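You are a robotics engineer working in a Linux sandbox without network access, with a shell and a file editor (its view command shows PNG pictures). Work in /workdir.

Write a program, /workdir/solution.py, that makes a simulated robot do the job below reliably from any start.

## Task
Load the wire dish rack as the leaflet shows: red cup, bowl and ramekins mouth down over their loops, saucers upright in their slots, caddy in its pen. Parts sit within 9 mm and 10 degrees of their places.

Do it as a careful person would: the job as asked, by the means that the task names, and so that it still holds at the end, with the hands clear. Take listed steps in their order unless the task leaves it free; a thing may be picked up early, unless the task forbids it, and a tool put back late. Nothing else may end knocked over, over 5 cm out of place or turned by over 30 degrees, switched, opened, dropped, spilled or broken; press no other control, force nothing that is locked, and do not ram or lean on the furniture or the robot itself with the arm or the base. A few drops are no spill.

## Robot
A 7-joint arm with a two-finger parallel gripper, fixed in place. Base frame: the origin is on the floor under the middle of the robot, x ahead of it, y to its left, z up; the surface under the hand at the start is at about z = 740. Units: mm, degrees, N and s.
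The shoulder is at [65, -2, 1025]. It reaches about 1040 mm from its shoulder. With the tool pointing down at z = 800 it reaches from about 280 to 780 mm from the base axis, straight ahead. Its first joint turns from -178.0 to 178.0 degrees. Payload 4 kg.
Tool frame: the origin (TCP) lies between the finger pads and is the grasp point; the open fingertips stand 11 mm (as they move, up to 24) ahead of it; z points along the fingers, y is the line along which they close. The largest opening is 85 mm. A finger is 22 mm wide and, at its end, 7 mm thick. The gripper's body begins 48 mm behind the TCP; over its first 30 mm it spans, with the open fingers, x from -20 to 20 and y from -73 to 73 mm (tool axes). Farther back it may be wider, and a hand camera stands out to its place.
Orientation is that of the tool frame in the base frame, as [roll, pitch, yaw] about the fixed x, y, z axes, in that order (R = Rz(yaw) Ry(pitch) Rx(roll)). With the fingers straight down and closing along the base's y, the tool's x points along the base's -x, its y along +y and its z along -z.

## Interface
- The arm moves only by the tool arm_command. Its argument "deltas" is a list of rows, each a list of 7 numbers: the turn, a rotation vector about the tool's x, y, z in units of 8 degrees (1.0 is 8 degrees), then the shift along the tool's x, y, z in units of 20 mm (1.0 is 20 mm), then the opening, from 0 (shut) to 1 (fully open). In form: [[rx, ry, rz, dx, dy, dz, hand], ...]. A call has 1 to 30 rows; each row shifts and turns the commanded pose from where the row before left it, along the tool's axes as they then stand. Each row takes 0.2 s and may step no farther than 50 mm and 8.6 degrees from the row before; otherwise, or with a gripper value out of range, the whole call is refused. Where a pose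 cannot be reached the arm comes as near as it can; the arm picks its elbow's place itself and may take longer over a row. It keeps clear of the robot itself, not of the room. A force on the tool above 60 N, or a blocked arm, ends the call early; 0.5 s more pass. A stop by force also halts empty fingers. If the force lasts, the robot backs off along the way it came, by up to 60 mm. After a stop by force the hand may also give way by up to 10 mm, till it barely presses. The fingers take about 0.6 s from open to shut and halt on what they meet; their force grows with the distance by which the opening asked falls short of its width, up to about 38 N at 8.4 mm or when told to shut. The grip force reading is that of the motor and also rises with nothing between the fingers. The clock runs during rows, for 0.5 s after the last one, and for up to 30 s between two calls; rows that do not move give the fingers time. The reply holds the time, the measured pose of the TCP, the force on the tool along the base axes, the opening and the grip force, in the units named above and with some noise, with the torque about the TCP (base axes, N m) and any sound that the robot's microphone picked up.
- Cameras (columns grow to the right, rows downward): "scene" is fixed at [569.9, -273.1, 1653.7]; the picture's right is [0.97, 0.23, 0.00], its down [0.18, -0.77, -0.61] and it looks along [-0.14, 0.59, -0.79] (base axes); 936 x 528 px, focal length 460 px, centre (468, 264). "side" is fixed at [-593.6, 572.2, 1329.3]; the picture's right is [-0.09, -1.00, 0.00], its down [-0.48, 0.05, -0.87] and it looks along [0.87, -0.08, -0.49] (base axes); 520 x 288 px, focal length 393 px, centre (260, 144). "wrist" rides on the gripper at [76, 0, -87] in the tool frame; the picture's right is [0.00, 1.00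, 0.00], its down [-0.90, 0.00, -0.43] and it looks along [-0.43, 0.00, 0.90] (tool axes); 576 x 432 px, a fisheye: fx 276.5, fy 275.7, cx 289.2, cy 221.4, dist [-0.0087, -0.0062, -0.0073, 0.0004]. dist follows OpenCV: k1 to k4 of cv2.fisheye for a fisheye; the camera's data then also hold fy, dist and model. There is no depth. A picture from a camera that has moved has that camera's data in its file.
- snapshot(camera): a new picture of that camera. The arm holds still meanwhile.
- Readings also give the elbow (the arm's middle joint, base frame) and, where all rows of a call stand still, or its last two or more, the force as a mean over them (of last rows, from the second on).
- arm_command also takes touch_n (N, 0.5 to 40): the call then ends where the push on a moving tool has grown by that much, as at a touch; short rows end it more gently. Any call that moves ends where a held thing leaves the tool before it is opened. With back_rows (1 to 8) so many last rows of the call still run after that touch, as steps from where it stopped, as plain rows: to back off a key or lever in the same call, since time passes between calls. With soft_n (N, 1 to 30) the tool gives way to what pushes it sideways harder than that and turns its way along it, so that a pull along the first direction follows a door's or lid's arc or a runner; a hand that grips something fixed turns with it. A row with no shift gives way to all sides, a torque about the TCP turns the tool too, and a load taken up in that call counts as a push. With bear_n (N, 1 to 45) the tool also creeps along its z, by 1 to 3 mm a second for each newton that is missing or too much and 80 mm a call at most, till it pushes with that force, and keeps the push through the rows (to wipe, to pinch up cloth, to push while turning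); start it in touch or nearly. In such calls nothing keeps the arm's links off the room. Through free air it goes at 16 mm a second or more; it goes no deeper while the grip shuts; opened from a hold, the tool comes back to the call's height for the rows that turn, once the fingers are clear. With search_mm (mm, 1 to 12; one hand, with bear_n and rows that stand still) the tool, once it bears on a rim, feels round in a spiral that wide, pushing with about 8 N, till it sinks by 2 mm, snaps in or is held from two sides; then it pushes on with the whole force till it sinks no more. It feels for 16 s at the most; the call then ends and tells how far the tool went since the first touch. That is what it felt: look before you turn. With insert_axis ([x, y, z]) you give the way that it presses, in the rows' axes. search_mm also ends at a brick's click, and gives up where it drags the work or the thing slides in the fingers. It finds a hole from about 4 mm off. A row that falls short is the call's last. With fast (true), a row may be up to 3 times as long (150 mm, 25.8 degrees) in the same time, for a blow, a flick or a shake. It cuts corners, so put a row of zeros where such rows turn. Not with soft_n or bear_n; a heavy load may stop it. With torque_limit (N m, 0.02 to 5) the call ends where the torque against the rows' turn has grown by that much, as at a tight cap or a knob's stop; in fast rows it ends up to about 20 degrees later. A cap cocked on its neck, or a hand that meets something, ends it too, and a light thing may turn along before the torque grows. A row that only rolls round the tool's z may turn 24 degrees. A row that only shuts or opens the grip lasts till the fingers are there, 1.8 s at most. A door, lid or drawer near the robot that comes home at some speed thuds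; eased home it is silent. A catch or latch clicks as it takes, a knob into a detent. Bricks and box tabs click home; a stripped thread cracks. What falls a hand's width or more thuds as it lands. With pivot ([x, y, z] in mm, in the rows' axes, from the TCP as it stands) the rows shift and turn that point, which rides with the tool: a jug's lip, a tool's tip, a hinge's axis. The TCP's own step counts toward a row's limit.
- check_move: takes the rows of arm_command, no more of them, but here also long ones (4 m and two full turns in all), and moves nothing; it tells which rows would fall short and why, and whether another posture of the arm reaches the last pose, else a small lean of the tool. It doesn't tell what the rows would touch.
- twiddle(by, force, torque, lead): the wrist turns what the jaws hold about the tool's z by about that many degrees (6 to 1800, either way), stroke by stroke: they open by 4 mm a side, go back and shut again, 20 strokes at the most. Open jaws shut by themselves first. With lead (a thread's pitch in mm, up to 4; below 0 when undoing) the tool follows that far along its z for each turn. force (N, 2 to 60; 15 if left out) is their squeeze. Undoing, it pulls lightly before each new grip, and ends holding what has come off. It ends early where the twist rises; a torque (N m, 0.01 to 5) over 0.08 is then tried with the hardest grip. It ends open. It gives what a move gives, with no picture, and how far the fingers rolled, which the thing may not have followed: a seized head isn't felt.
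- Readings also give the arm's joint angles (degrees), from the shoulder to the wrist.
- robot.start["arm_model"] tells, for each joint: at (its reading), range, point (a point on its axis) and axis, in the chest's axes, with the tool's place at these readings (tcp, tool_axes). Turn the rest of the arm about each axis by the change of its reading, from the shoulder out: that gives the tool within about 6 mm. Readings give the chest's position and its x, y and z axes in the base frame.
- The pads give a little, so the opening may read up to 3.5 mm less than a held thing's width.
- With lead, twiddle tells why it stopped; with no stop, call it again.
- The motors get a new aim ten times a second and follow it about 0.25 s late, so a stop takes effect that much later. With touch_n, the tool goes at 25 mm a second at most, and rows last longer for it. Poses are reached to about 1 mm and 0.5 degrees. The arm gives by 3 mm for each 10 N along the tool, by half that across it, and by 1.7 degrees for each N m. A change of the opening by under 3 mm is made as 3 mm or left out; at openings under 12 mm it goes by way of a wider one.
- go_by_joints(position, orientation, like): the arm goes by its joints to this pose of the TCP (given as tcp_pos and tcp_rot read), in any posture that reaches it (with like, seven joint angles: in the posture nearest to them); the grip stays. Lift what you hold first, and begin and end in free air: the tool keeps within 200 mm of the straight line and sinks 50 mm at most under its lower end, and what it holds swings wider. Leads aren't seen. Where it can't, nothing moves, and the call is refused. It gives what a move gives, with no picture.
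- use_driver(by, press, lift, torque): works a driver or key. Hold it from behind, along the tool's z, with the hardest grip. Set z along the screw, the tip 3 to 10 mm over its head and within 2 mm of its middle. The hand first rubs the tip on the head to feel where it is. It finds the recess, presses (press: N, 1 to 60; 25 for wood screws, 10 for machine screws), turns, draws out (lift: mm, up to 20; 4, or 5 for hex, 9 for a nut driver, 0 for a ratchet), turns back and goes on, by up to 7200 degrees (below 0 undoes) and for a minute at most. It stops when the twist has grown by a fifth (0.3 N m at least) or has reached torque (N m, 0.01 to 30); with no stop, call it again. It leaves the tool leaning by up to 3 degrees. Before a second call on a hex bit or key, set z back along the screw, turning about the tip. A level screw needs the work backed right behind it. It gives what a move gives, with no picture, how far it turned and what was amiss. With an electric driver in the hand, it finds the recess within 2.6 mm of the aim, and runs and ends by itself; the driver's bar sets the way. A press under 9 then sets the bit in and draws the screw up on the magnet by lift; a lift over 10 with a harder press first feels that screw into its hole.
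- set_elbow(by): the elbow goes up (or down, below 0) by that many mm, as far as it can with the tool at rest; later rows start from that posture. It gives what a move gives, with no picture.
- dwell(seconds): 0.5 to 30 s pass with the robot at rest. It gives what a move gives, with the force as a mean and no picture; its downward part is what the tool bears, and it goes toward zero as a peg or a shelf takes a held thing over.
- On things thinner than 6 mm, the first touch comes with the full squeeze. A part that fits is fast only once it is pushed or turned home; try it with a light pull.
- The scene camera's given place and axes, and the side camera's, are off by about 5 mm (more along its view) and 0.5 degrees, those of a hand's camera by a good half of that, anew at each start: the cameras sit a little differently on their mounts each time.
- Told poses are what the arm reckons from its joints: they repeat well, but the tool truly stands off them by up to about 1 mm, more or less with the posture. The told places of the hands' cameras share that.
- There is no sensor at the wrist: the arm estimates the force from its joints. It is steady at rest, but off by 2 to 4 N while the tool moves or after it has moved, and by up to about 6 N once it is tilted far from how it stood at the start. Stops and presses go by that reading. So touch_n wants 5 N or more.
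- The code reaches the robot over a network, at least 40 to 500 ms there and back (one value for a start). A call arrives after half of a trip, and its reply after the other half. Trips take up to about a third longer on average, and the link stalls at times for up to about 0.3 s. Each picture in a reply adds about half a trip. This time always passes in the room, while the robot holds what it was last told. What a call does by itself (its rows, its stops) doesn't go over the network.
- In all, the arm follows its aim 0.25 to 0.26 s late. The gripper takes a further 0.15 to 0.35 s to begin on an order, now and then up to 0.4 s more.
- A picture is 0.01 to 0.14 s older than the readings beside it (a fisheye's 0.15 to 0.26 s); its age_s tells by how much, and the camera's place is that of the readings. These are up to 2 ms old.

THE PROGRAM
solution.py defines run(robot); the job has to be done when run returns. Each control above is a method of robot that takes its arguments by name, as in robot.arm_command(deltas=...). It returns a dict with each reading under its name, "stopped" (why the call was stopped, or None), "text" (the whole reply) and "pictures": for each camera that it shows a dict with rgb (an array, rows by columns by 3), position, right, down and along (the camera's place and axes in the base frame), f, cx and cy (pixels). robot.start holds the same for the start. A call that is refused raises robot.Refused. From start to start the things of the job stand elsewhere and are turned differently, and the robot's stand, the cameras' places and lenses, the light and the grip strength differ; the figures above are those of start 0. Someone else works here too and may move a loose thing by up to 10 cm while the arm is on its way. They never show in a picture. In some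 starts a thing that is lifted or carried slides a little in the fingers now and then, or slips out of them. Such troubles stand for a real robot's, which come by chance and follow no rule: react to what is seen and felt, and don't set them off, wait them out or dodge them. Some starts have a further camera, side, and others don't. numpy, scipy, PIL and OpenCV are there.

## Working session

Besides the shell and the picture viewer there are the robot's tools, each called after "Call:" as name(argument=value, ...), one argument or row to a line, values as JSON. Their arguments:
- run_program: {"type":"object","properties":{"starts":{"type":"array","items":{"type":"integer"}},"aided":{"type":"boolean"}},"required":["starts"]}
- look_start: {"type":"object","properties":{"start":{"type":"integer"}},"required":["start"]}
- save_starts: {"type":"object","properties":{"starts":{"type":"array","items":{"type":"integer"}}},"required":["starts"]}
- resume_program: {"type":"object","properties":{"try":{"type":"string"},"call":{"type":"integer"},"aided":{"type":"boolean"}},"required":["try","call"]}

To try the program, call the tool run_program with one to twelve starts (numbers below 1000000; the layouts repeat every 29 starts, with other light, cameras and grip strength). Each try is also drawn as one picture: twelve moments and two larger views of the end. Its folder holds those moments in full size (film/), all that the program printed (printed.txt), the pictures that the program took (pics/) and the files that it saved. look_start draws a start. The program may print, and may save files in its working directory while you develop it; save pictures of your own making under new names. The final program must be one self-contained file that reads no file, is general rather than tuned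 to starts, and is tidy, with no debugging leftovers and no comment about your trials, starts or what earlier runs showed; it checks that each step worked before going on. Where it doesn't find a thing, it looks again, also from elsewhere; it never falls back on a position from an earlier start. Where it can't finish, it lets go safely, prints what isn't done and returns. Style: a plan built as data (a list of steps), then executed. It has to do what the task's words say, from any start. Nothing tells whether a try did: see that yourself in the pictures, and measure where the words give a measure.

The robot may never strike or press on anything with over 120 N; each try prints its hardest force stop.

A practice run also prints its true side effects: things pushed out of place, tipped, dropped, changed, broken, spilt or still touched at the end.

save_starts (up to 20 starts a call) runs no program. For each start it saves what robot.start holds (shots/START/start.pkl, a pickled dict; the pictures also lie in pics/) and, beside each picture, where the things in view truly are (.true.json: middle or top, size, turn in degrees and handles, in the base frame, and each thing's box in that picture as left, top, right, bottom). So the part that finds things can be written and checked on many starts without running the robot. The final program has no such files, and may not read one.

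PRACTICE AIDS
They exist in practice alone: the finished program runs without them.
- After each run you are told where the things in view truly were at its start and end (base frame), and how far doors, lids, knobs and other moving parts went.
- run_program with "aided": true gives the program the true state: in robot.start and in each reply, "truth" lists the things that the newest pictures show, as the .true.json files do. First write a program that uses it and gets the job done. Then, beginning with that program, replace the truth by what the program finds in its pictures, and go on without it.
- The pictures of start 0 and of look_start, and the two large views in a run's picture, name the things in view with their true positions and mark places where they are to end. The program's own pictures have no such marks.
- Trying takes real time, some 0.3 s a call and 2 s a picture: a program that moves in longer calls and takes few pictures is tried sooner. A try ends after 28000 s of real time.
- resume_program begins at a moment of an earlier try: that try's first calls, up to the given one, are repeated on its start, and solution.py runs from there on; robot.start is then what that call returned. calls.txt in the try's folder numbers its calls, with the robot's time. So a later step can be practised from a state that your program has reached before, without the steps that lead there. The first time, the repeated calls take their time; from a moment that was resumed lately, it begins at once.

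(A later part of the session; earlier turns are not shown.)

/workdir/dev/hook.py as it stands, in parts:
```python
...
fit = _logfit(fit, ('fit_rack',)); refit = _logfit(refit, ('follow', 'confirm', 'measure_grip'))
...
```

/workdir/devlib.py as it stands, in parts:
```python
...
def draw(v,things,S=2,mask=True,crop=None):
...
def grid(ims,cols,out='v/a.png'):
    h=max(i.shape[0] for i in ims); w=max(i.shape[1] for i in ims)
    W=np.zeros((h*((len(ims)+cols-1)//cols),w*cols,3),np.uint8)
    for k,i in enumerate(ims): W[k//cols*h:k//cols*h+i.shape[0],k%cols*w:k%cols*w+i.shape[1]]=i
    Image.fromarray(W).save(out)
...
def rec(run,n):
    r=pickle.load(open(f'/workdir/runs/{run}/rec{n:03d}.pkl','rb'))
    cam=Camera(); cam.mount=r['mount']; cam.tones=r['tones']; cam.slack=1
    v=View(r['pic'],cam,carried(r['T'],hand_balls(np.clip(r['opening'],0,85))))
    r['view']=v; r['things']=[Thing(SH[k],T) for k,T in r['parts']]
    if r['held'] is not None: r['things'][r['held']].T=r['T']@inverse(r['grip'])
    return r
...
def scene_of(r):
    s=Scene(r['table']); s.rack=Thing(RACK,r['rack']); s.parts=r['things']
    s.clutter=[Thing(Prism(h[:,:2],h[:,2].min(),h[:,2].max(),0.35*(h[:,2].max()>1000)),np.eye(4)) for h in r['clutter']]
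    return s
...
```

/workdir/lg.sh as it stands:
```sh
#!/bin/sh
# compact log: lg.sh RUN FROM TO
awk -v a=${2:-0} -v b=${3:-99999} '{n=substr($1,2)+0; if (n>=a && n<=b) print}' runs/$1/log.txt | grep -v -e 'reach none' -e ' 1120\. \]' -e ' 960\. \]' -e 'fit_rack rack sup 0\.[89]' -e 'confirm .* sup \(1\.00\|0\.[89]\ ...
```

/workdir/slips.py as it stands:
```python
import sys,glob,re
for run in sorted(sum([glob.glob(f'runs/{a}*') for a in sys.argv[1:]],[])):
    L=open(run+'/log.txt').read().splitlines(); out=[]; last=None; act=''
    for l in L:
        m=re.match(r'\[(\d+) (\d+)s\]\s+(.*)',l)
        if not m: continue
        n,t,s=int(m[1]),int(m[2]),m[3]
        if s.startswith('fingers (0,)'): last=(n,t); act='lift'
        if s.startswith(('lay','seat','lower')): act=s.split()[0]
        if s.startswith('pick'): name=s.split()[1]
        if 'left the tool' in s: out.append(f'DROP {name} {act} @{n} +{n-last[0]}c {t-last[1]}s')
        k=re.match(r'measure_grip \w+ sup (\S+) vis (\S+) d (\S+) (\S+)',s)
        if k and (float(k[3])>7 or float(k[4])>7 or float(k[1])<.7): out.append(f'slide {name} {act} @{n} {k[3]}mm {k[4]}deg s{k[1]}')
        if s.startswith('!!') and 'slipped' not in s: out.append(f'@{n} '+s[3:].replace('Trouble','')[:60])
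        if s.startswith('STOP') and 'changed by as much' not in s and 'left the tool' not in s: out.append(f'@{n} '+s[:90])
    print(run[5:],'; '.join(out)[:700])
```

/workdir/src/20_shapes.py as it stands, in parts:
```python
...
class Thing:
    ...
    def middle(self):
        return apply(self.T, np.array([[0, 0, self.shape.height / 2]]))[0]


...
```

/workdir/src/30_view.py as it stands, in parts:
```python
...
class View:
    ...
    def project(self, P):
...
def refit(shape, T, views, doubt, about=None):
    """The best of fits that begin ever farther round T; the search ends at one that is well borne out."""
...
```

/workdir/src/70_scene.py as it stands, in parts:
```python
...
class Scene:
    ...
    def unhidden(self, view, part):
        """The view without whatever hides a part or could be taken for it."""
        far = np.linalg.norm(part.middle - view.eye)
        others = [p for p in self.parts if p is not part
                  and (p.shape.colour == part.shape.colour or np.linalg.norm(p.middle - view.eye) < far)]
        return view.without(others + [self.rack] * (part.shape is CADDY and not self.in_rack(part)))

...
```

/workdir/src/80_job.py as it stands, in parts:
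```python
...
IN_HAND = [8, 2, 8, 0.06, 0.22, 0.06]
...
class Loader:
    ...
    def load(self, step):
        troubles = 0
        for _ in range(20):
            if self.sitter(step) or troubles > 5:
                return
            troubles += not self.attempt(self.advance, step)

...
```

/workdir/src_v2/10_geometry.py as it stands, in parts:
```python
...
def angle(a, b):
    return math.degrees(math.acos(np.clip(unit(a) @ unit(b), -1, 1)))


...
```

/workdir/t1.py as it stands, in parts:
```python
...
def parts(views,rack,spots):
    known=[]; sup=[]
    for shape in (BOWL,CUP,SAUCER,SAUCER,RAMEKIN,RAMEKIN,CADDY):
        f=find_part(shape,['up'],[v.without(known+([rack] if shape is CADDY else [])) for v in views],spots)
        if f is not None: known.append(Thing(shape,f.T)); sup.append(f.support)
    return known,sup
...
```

```bash
cd /workdir; cat > check.py <<'E'
import sys,glob,pickle,numpy as np
SE={'saucer':[(50,52,68.5,90),(-15.3,52,68.5,90)],'caddy':[(133,52,61,0)],'cup':[(-125,73,85,180)],'bowl':[(-103,-48,56.5,180)],'ramekin':[(25,-75,33,180),(115,-75,33,180)]}
for run in sorted(sum([glob.glob(f'runs/{a}*') for a in sys.argv[1:]],[])):
    T={}
    for f in sorted(glob.glob(run+'/rec*.pkl'))[-3:]:
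        for t in pickle.load(open(f,'rb'))['truth']: T[t['name'],tuple(np.round(np.array(t['centre'])/1))]=t
    rack=[t for t in T.values() if t['name']=='wire dish rack'][0]; a=np.radians(rack['yaw']); R=np.array([[np.cos(a),np.sin(a),0],[-np.sin(a),np.cos(a),0],[0,0,1]]); o=[]
    for k,seats in SE.items():
        for s in seats:
            e=min((np.linalg.norm(R@(np.array(t['centre'])-[*rack['centre'][:2],740])-s[:3]),abs(t.get('tilt',0)-s[3])) for t in T.values() if t['name'].endswith(k))
            o.append(f'{k[:3]} {e[0]:.1f}/{e[1]}')
    print(run[5:],*o)
E
python check.py 010; python slips.py 010
```

```text
010_start31 sau 1.7/4 sau 1.3/4 cad 0.4/0 cup 3.0/0 bow 1.5/0 ram 1.1/0 ram 2.0/0
010_start33 sau 1.6/4 sau 1.5/3 cad 1.3/0 cup 2.2/0 bow 2.2/0 ram 0.5/0 ram 0.3/0
010_start35 sau 2.3/4 sau 2.4/4 cad 1.3/0 cup 1.3/0 bow 0.7/0 ram 1.0/0 ram 1.2/0
010_start37 sau 2.3/4 sau 2.4/3 cad 0.5/0 cup 0.7/0 bow 1.0/0 ram 0.5/0 ram 1.6/0
010_start39 sau 2.3/4 sau 2.4/4 cad 1.4/0 cup 1.0/0 bow 1.5/0 ram 0.0/0 ram 1.4/0
010_start40 sau 1.6/4 sau 2.6/3 cad 1.7/0 cup 1.5/0 bow 2.1/0 ram 1.9/0 ram 0.5/0
010_start42 sau 2.6/4 sau 1.8/4 cad 0.7/0 cup 1.2/0 bow 1.8/0 ram 3.0/0 ram 1.6/0
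010_start43 sau 1.7/4 sau 2.0/4 cad 0.4/0 cup 0.8/0 bow 1.5/0 ram 1.0/0 ram 1.2/0
010_start45 sau 2.1/3 sau 2.4/4 cad 2.0/0 cup 1.0/0 bow 1.5/0 ram 1.0/0 ram 3.0/0
010_start46 sau 2.3/3 sau 2.5/3 cad 2.7/0 cup 1.1/0 bow 1.8/0 ram 1.7/0 ram 1.2/0
010_start49 sau 2.2/4 sau 2.0/4 cad 1.1/0 cup 1.3/0 bow 1.3/0 ram 2.0/0 ram 2.3/0
010_start51 sau 2.4/2 sau 2.6/4 cad 1.5/0 cup 0.7/0 bow 0.6/0 ram 1.2/0 ram 2.3/0
010_start31 DROP saucer seat @52 +3c 4s; slide saucer lower @95 2.8mm 1.7deg s0.68
010_start33 
010_start35 slide bowl lay @181 31.6mm 45.3deg s0.99; slide ramekin lower @253 3.1mm 7.6deg s0.88
010_start37 
010_start39 
010_start40 slide saucer lower @69 1.7mm 1.8deg s0.65; slide cup lay @125 13.7mm 0.1deg s0.99; slide cup lay @127 16.9mm 0.1deg s1.00; DROP cup lower @131 +14c 16s; DROP ramekin lay @234 +3c 4s; slide ramekin lift @345 16.7mm 11.0deg s0.97
010_start42 slide saucer lower @64 0.8mm 1.1deg s0.67; slide cup lift @115 27.1mm 2.3deg s0.99; slide ramekin lay @271 5.4mm 10.8deg s0.91
010_start43 DROP bowl lay @171 +3c 4s; DROP bowl lift @199 +1c 2s
010_start45 @52 pick ('the saucer moved from between the fingers')
010_start46 
010_start49 
010_start51 slide saucer lower @57 1.0mm 1.6deg s0.62; DROP bowl lay @161 +3c 5s; @225 reach ('the robot refused a move: it found no way there; not; DROP ramekin lay @316 +3c 3s; slide ramekin lay @348 8.7mm 31.9deg s0.92; @387 lower ('the ramekin does not come down in its place'); @426 lower ('the ramekin does not come down in its place'); @465 lower ('the ramekin does not come down in its place'); @504 lower ('the ramekin does not come down in its place'); DROP ramekin lay @547 +3c 5s
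```

```bash
cd /workdir; ./lg.sh 010_start51 215 228 | head -20; echo; ./lg.sh 010_start51 338 392 | head -60
```

```text
[215] load first ramekin
[215] pick ramekin first ramekin
[217] reach cost 3.4 site [187.1 414.6 740.1] q [ 85. 49. -34. 82. 52. 101. -154.] dq 3
[218] follow ramekin sup 1.00 vis 1.00 d 0.9 0.0 err [-0.9 -0.5 0.2] tilt 0/0 
[220] follow ramekin sup 1.00 vis 1.00 d 0.2 0.0 err [-1.1 -0.4 0.2] tilt 0/0 
[222] follow ramekin sup 1.00 vis 0.98 d 0.4 0.0 err [-1. -0.6 -0.1] tilt 0/0 
[223] fingers (0,) -> 56.8
[225] MG ramekin sup 0.95 vis 0.69 d 0.5 0.9 err [-0.3 -0. -0.5] tilt 1/0 w 56.8
[225] lay
[225] !! reach Trouble('the robot refused a move: it found no way there; nothing moved')
[225] recover 
[226] MG ramekin sup 0.95 vis 0.69 d 0.5 0.9 err [-0.1 -0.1 -0.9] tilt 1/0 w 56.8
[226] lay

[338] follow ramekin sup 1.00 vis 1.00 d 0.3 0.0 err [-1.1 -0.7 0.1] tilt 0/0 
[340] follow ramekin sup 1.00 vis 1.00 d 0.2 0.0 err [-1.2 -0.8 0.1] tilt 0/0 
[342] follow ramekin sup 1.00 vis 0.95 d 0.4 0.0 err [-1.2 -0.5 -0.1] tilt 0/0 
[343] fingers (0,) -> 56.8
[345] MG ramekin sup 0.95 vis 0.69 d 0.5 1.4 err [-0.6 -0.8 -0.9] tilt 2/0 w 56.8
[345] lay
[347] reach cost 2.0 site [131.2 522.8 765.6] q [ 89. 62. -29. 67. 52. 87. 32.] dq 1
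[348] MG ramekin sup 0.92 vis 0.74 d 8.7 31.9 err [-5.6 0.8 -6.2] tilt 53/84 w 56.8
[351] reach cost 0.8 site [111.5 529.9 740. ] q [ 73. 45. -0. 92. -25. 44. 105.] dq 1
[352] MG ramekin sup 1.00 vis 0.78 d 2.0 1.5 err [-8.2 1.6 1.2] tilt 2/31 w 56.4
[354] STOP arm_command stopped in row 8: touch F [0.8, 0.3, 1.4] w 56.4
[355] MG ramekin sup 1.00 vis 0.78 d 0.6 0.2 err [-8.3 2. 1.3] tilt 0/32 w 56.4
[357] MG ramekin sup 1.00 vis 0.78 d 0.8 0.0 err [-8. 1.8 0.8] tilt 0/32 w 56.4
[359] STOP arm_command stopped in row 8: touch F [1.2, -0.4, 1.0] w 56.4
[360] MG ramekin sup 1.00 vis 0.78 d 0.6 0.3 err [-8.3 2.1 1.1] tilt 1/32 w 56.4
[362] MG ramekin sup 1.00 vis 0.78 d 0.3 0.2 err [-8. 2.5 0.9] tilt 1/32 w 56.4
[364] STOP arm_command stopped in row 7: touch F [0.8, -0.7, 2.0] w 56.4
[365] MG ramekin sup 1.00 vis 0.79 d 0.4 0.4 err [-8.1 2.6 1.1] tilt 1/32 w 56.4
[367] MG ramekin sup 1.00 vis 0.78 d 0.5 0.3 err [-8. 2.6 1.2] tilt 1/32 w 56.4
[369] STOP arm_command stopped in row 7: touch F [1.0, -1.2, 0.9] w 56.4
[370] MG ramekin sup 1.00 vis 0.78 d 0.1 0.1 err [-8.1 1.9 1. ] tilt 0/32 w 56.4
[372] MG ramekin sup 1.00 vis 0.78 d 0.5 0.5 err [-8. 1.6 0.9] tilt 1/32 w 56.4
[374] STOP arm_command stopped in row 7: touch F [1.2, -1.1, 1.7] w 56.4
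[375] MG ramekin sup 1.00 vis 0.78 d 0.6 0.3 err [-7.8 2.7 1.2] tilt 0/32 w 56.4
[377] MG ramekin sup 1.00 vis 0.78 d 0.7 0.2 err [-8.2 2.4 0.6] tilt 1/32 w 56.4
[379] STOP arm_command stopped in row 7: touch F [0.9, -1.7, 1.3] w 56.4
[380] MG ramekin sup 1.00 vis 0.78 d 0.6 0.1 err [-7.6 2.1 1.2] tilt 0/32 w 56.4
[382] MG ramekin sup 1.00 vis 0.78 d 0.3 0.2 err [-8.5 2. 1.4] tilt 0/32 w 56.4
[384] STOP arm_command stopped in row 7: touch F [0.6, -1.5, 0.4] w 56.4
[385] MG ramekin sup 1.00 vis 0.78 d 0.3 0.2 err [-8.2 2.4 1.4] tilt 0/32 w 56.4
[387] MG ramekin sup 1.00 vis 0.78 d 0.0 0.2 err [-8.1 1.9 0.8] tilt 1/32 w 56.4
[387] !! lower Trouble('the ramekin does not come down in its place')
[387] recover 
[389] MG ramekin sup 1.00 vis 0.78 d 0.4 0.1 err [-8. 1.9 0.2] tilt 1/32 w 56.4
[389] lay
[390] reach cost 0.4 site [111.5 529.9 740. ] q [ 74. 45. -0. 91. -23. 46. 102.] dq 2
[391] MG ramekin sup 1.00 vis 0.78 d 0.6 0.2 err [-8.1 2.1 1.1] tilt 0/32 w 56.4
```

```bash
cd /workdir; ./lg.sh 010_start51 504 560 | grep -v fit_rack | head -40; echo;  ./lg.sh 010_start35 176 200 | head -24; echo; ./lg.sh 010_start40 119 133 | head -20
```

```text
[504] MG ramekin sup 1.00 vis 0.78 d 0.4 0.1 err [-8.5 2.5 0.9] tilt 0/32 w 56.0
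[504] !! lower Trouble('the ramekin does not come down in its place')
[504] touch_down
[505] STOP arm_command stopped in row 7: touch F [0.1, -0.3, 0.2] w 56.0
[506] fingers (62.0, 76) -> 76.8
[508] survey
[518] look_over_rack
[524] confirm saucer sup 0.75 vis 0.97 d 0.3 0.1 err [-1. -0.2 0.1] tilt 86/86 
[524] pick ramekin second ramekin
[526] reach cost 1.2 site [144.1 524.2 740.2] q [ 84. 39. -41. 109. 79. 76. -138.] dq 2
[527] follow ramekin sup 1.00 vis 1.00 d 0.4 0.0 err [-0.7 -1.1 0.3] tilt 0/0 
[529] follow ramekin sup 1.00 vis 1.00 d 0.3 0.0 err [-0.5 -1.2 0.2] tilt 0/0 
[531] follow ramekin sup 1.00 vis 0.98 d 0.6 0.0 err [-0.8 -0.8 -0.1] tilt 0/0 
[532] fingers (0,) -> 57.2
[534] MG ramekin sup 0.95 vis 0.69 d 1.2 0.6 err [-0.6 -0.8 -0.8] tilt 1/0 w 57.2
[534] lay
[535] reach cost 1.9 site [173.6 522.8 765.6] q [ 85. 62. -29. 68. 54. 86. 34.] dq 0
[536] MG ramekin sup 0.95 vis 0.64 d 1.8 3.0 err [-1. -0.1 0.2] tilt 88/85 w 57.2
[539] MG ramekin sup 1.00 vis 0.60 d 0.9 1.1 err [-0.6 -0.1 0.4] tilt 86/83 w 57.2
[540] fingers (63.2, 76) -> 76.8
[541] follow ramekin sup 1.00 vis 0.93 d 1.2 1.5 err [ 0.4 -1.1 -0. ] tilt 85/85 
[541] pick ramekin second ramekin
[543] follow ramekin sup 0.98 vis 1.00 d 1.0 0.3 err [-0.4 -0.8 -0.5] tilt 85/85 
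[544] fingers (0,) -> 56.0
[546] MG ramekin sup 0.98 vis 0.76 d 1.9 2.7 err [-2. 0.2 -1.9] tilt 83/86 w 56.0
[546] lay
[547] STOP go_by_joints the held thing left the tool F [0.8, -1.2, 1.2] w 27.6
[547] !! reach Trouble('the ramekin slipped out of the fingers')
[547] recover 
[548] fingers (76,) -> 76.4
[550] survey

[180] reach cost 1.5 site [275.5 583.7 829. ] q [ 47. 68. 0. 50. -48. 89. -53.] dq 1
[181] MG bowl sup 0.99 vis 0.84 d 31.6 45.3 err [-0.6 1.5 0.4] tilt 135/133 w 60.5
[181] follow ramekin sup 1.00 vis 0.69 d 40.7 0.0 err [-0.5 -0.6 0.4] tilt 0/0 
[184] reach cost 0.8 site [254.3 604.9 829. ] q [ 68. 53. 0. 56. -8. 72. -85.] dq 0
[185] MG bowl sup 0.99 vis 0.82 d 1.0 0.8 err [-0.7 1. 0.3] tilt 179/179 w 60.5
[188] MG bowl sup 0.99 vis 0.83 d 0.3 0.9 err [-0.9 1.6 0.2] tilt 179/180 w 60.5
[189] fingers (66.5, 85) -> 85.2
[190] follow bowl sup 1.00 vis 1.00 d 1.4 0.0 err [-0.6 1. 0. ] tilt 180/180 
[190] pick bowl bowl
[192] follow bowl sup 1.00 vis 1.00 d 0.3 0.0 err [-0.6 1.2 0.3] tilt 180/180 
[193] fingers (0,) -> 63.6
[195] MG bowl sup 0.99 vis 0.73 d 1.1 0.6 err [-0.6 1.1 0.3] tilt 179/180 w 63.6
[195] seat bowl
[197] reach cost 0.3 site [360.4 316.1 841.2] q [ 46. 26. 0. 100. -1. 54. -49.] dq 1
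[198] MG bowl sup 0.97 vis 0.68 d 0.7 0.1 err [-0.7 1.3 0.3] tilt 180/180 w 63.6

[119] MG cup sup 0.99 vis 0.86 d 2.2 0.4 err [ 0.3 1.1 -1.7] tilt 87/88 w 64.0
[119] lay
[124] reach cost 0.9 site [528. 184. 886.] q [ -1. 50. 0. 75. -37. 84. -45.] dq 0
[125] MG cup sup 0.99 vis 0.87 d 13.7 0.1 err [ 1. -0.1 15.9] tilt 180/180 w 62.8
[126] reach cost 0.6 site [528. 184. 886.] q [ -1. 49. 0. 74. -37. 85. -46.] dq 0
[127] MG cup sup 1.00 vis 0.92 d 16.9 0.1 err [ 1. 0.7 -0.8] tilt 180/180 w 61.6
[128] reach cost 0.6 site [528. 184. 886.] q [ -1. 48. 0. 73. -37. 87. -47.] dq 0
[129] MG cup sup 1.00 vis 0.91 d 0.1 0.1 err [ 1. -0.2 -0.4] tilt 180/180 w 61.6
[131] STOP arm_command stopped in row 5: the held thing left the tool F [1.2, -0.7, 2.2] w 0.0
[131] !! lower Trouble('the cup slipped out of the fingers')
[131] recover 
[133] survey
```

```bash
cd /workdir; cat > t23.py <<'E'
from devlib import *
ims=[]
for run,n in (('010_start51',348),('010_start51',352),('010_start35',253),('010_start42',271)):
    r=rec(run,n); s=scene_of(r); p=s.parts[r['held']]; v=s.unhidden(r['view'],p); tool=r['T']
    tr=min([t for t in r['truth'] if 'ramekin' in t['name']],key=lambda t:np.linalg.norm(p.middle-t['centre']))
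    a=fit(p.shape,p.T,[v],IN_HAND,tool,(4,3,2,2)); b=refit(p.shape,p.T,[v],IN_HAND,tool)
    print(run,n,'true tilt',tr['tilt'],[f'{f.support:.2f} {f.visible:.2f} tilt {angle(f.T[:3,2],Z):.0f} view {angle(f.T[:3,2],v.eye-p.middle):.0f}' for f in (a,b)])
    u=v.project(p.middle[None])[0].astype(int)
    for f in (a,b): ims.append(draw(v,[(p.shape,f.T)],2,False,(u[0]-100,u[1]-100,u[0]+100,u[1]+100)))
grid(ims,4)
E
python t23.py; ./lg.sh 010_start51 226 232 | head
```

```text
010_start51 348 true tilt 84 ['0.86 0.60 tilt 87 view 12', '0.92 0.74 tilt 53 view 22']
010_start51 352 true tilt 31 ['1.00 0.78 tilt 2 view 19', '1.00 0.78 tilt 2 view 19']
010_start35 253 true tilt 180 ['0.82 0.65 tilt 179 view 144', '0.88 0.64 tilt 172 view 151']
010_start42 271 true tilt 86 ['0.85 0.69 tilt 87 view 10', '0.91 0.77 tilt 96 view 19']
[226] MG ramekin sup 0.95 vis 0.69 d 0.5 0.9 err [-0.1 -0.1 -0.9] tilt 1/0 w 56.8
[226] lay
[229] reach cost 4.6 site [261.5 579.5 765.6] q [ 51. 65. -0. 55. -36. 78. -56.] dq 1
[230] MG ramekin sup 1.00 vis 0.69 d 0.9 1.0 err [-1.2 0.4 -0.5] tilt 85/85 w 56.8
```

View /workdir/v/a.png

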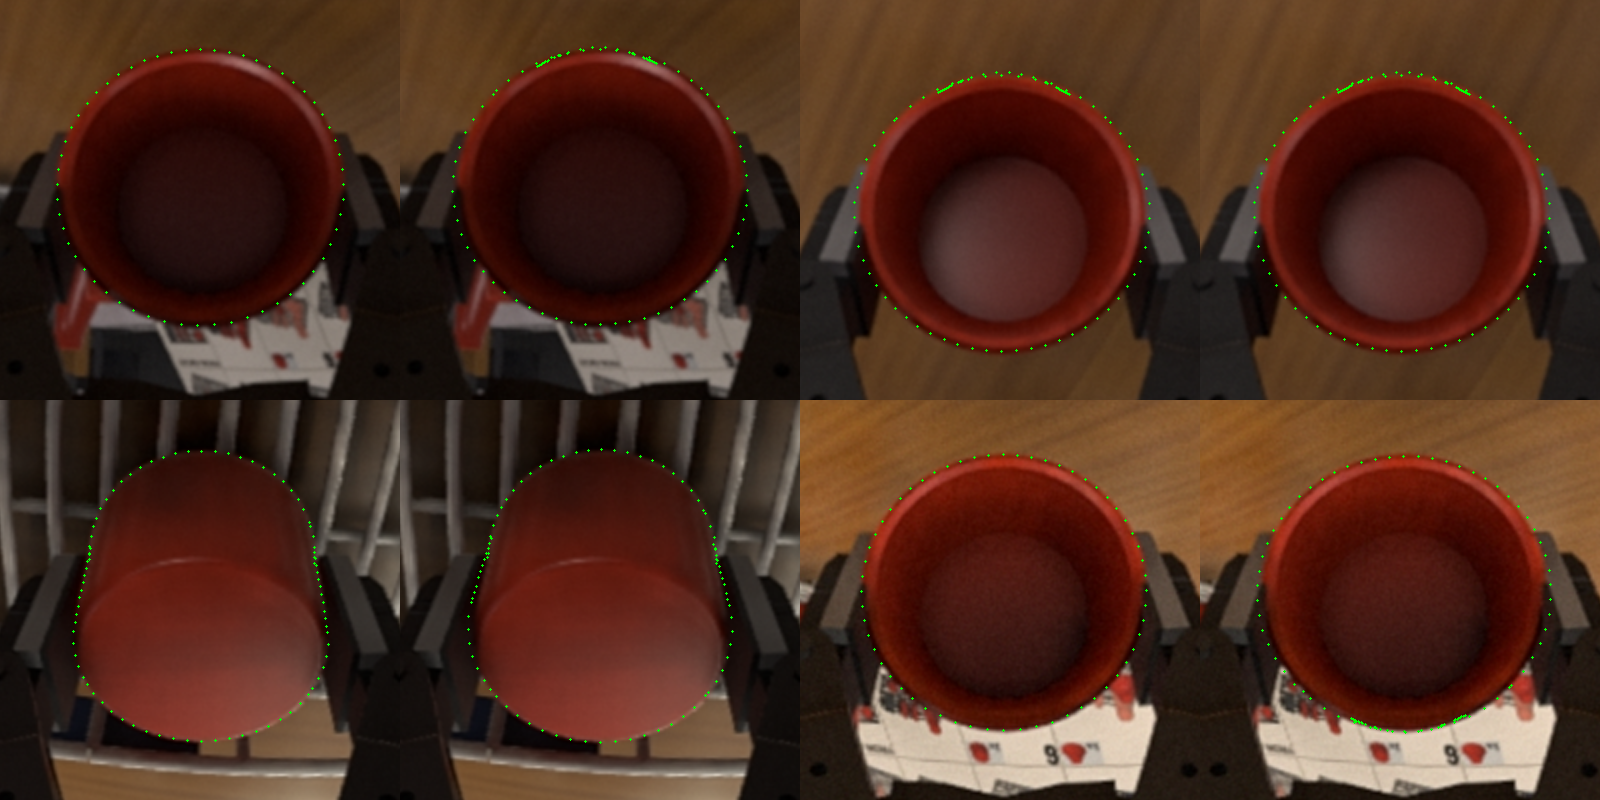

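```bash
cd /workdir; ls; wc -l src/*.py; cat mk.sh; cat ed.py | head -40
```

```text
camlib.py
check.py
col.py
dev
devlib.py
dry.py
e1.py
e2.py
ed.py
fitprof.py
fitrack.py
hist.py
lg.sh
maps.py
mk.sh
mont.py
o.txt
o1.txt
o2.txt
odd.py
pics
runs
shots
slips.py
solution.py
src
src_v1
src_v2
start0
summ.py
sweep.py
t1.py
t10.py
t11.py
t12.py
t13.py
t14.py
t15.py
t16.py
t17.py
t18.py
t19.py
t2.py
t20.py
t21.py
t22.py
t23.py
t3.py
t4.py
t5.py
t6.py
t7.py
t8.py
t9.py
t_chain.py
t_fit.py
top.py
v
   89 src/10_geometry.py
  245 src/20_shapes.py
  223 src/30_view.py
   76 src/40_chain.py
  202 src/50_plan.py
   68 src/60_arm.py
  153 src/65_find.py
  122 src/70_scene.py
   71 src/75_steps.py
  450 src/80_job.py
 1699 total
cat src/*.py dev/hook.py > solution.py
def sub(f,a,b):
    f='/workdir/src/'+f; s=open(f).read(); assert s.count(a)==1,(f,s.count(a),a); open(f,'w').write(s.replace(a,b))
def cut(f,a,b,new):
    f='/workdir/src/'+f; s=open(f).read(); i=s.index(a); j=s.index(b,i+1) if b else len(s); open(f,'w').write(s[:i]+new+s[j:])
```

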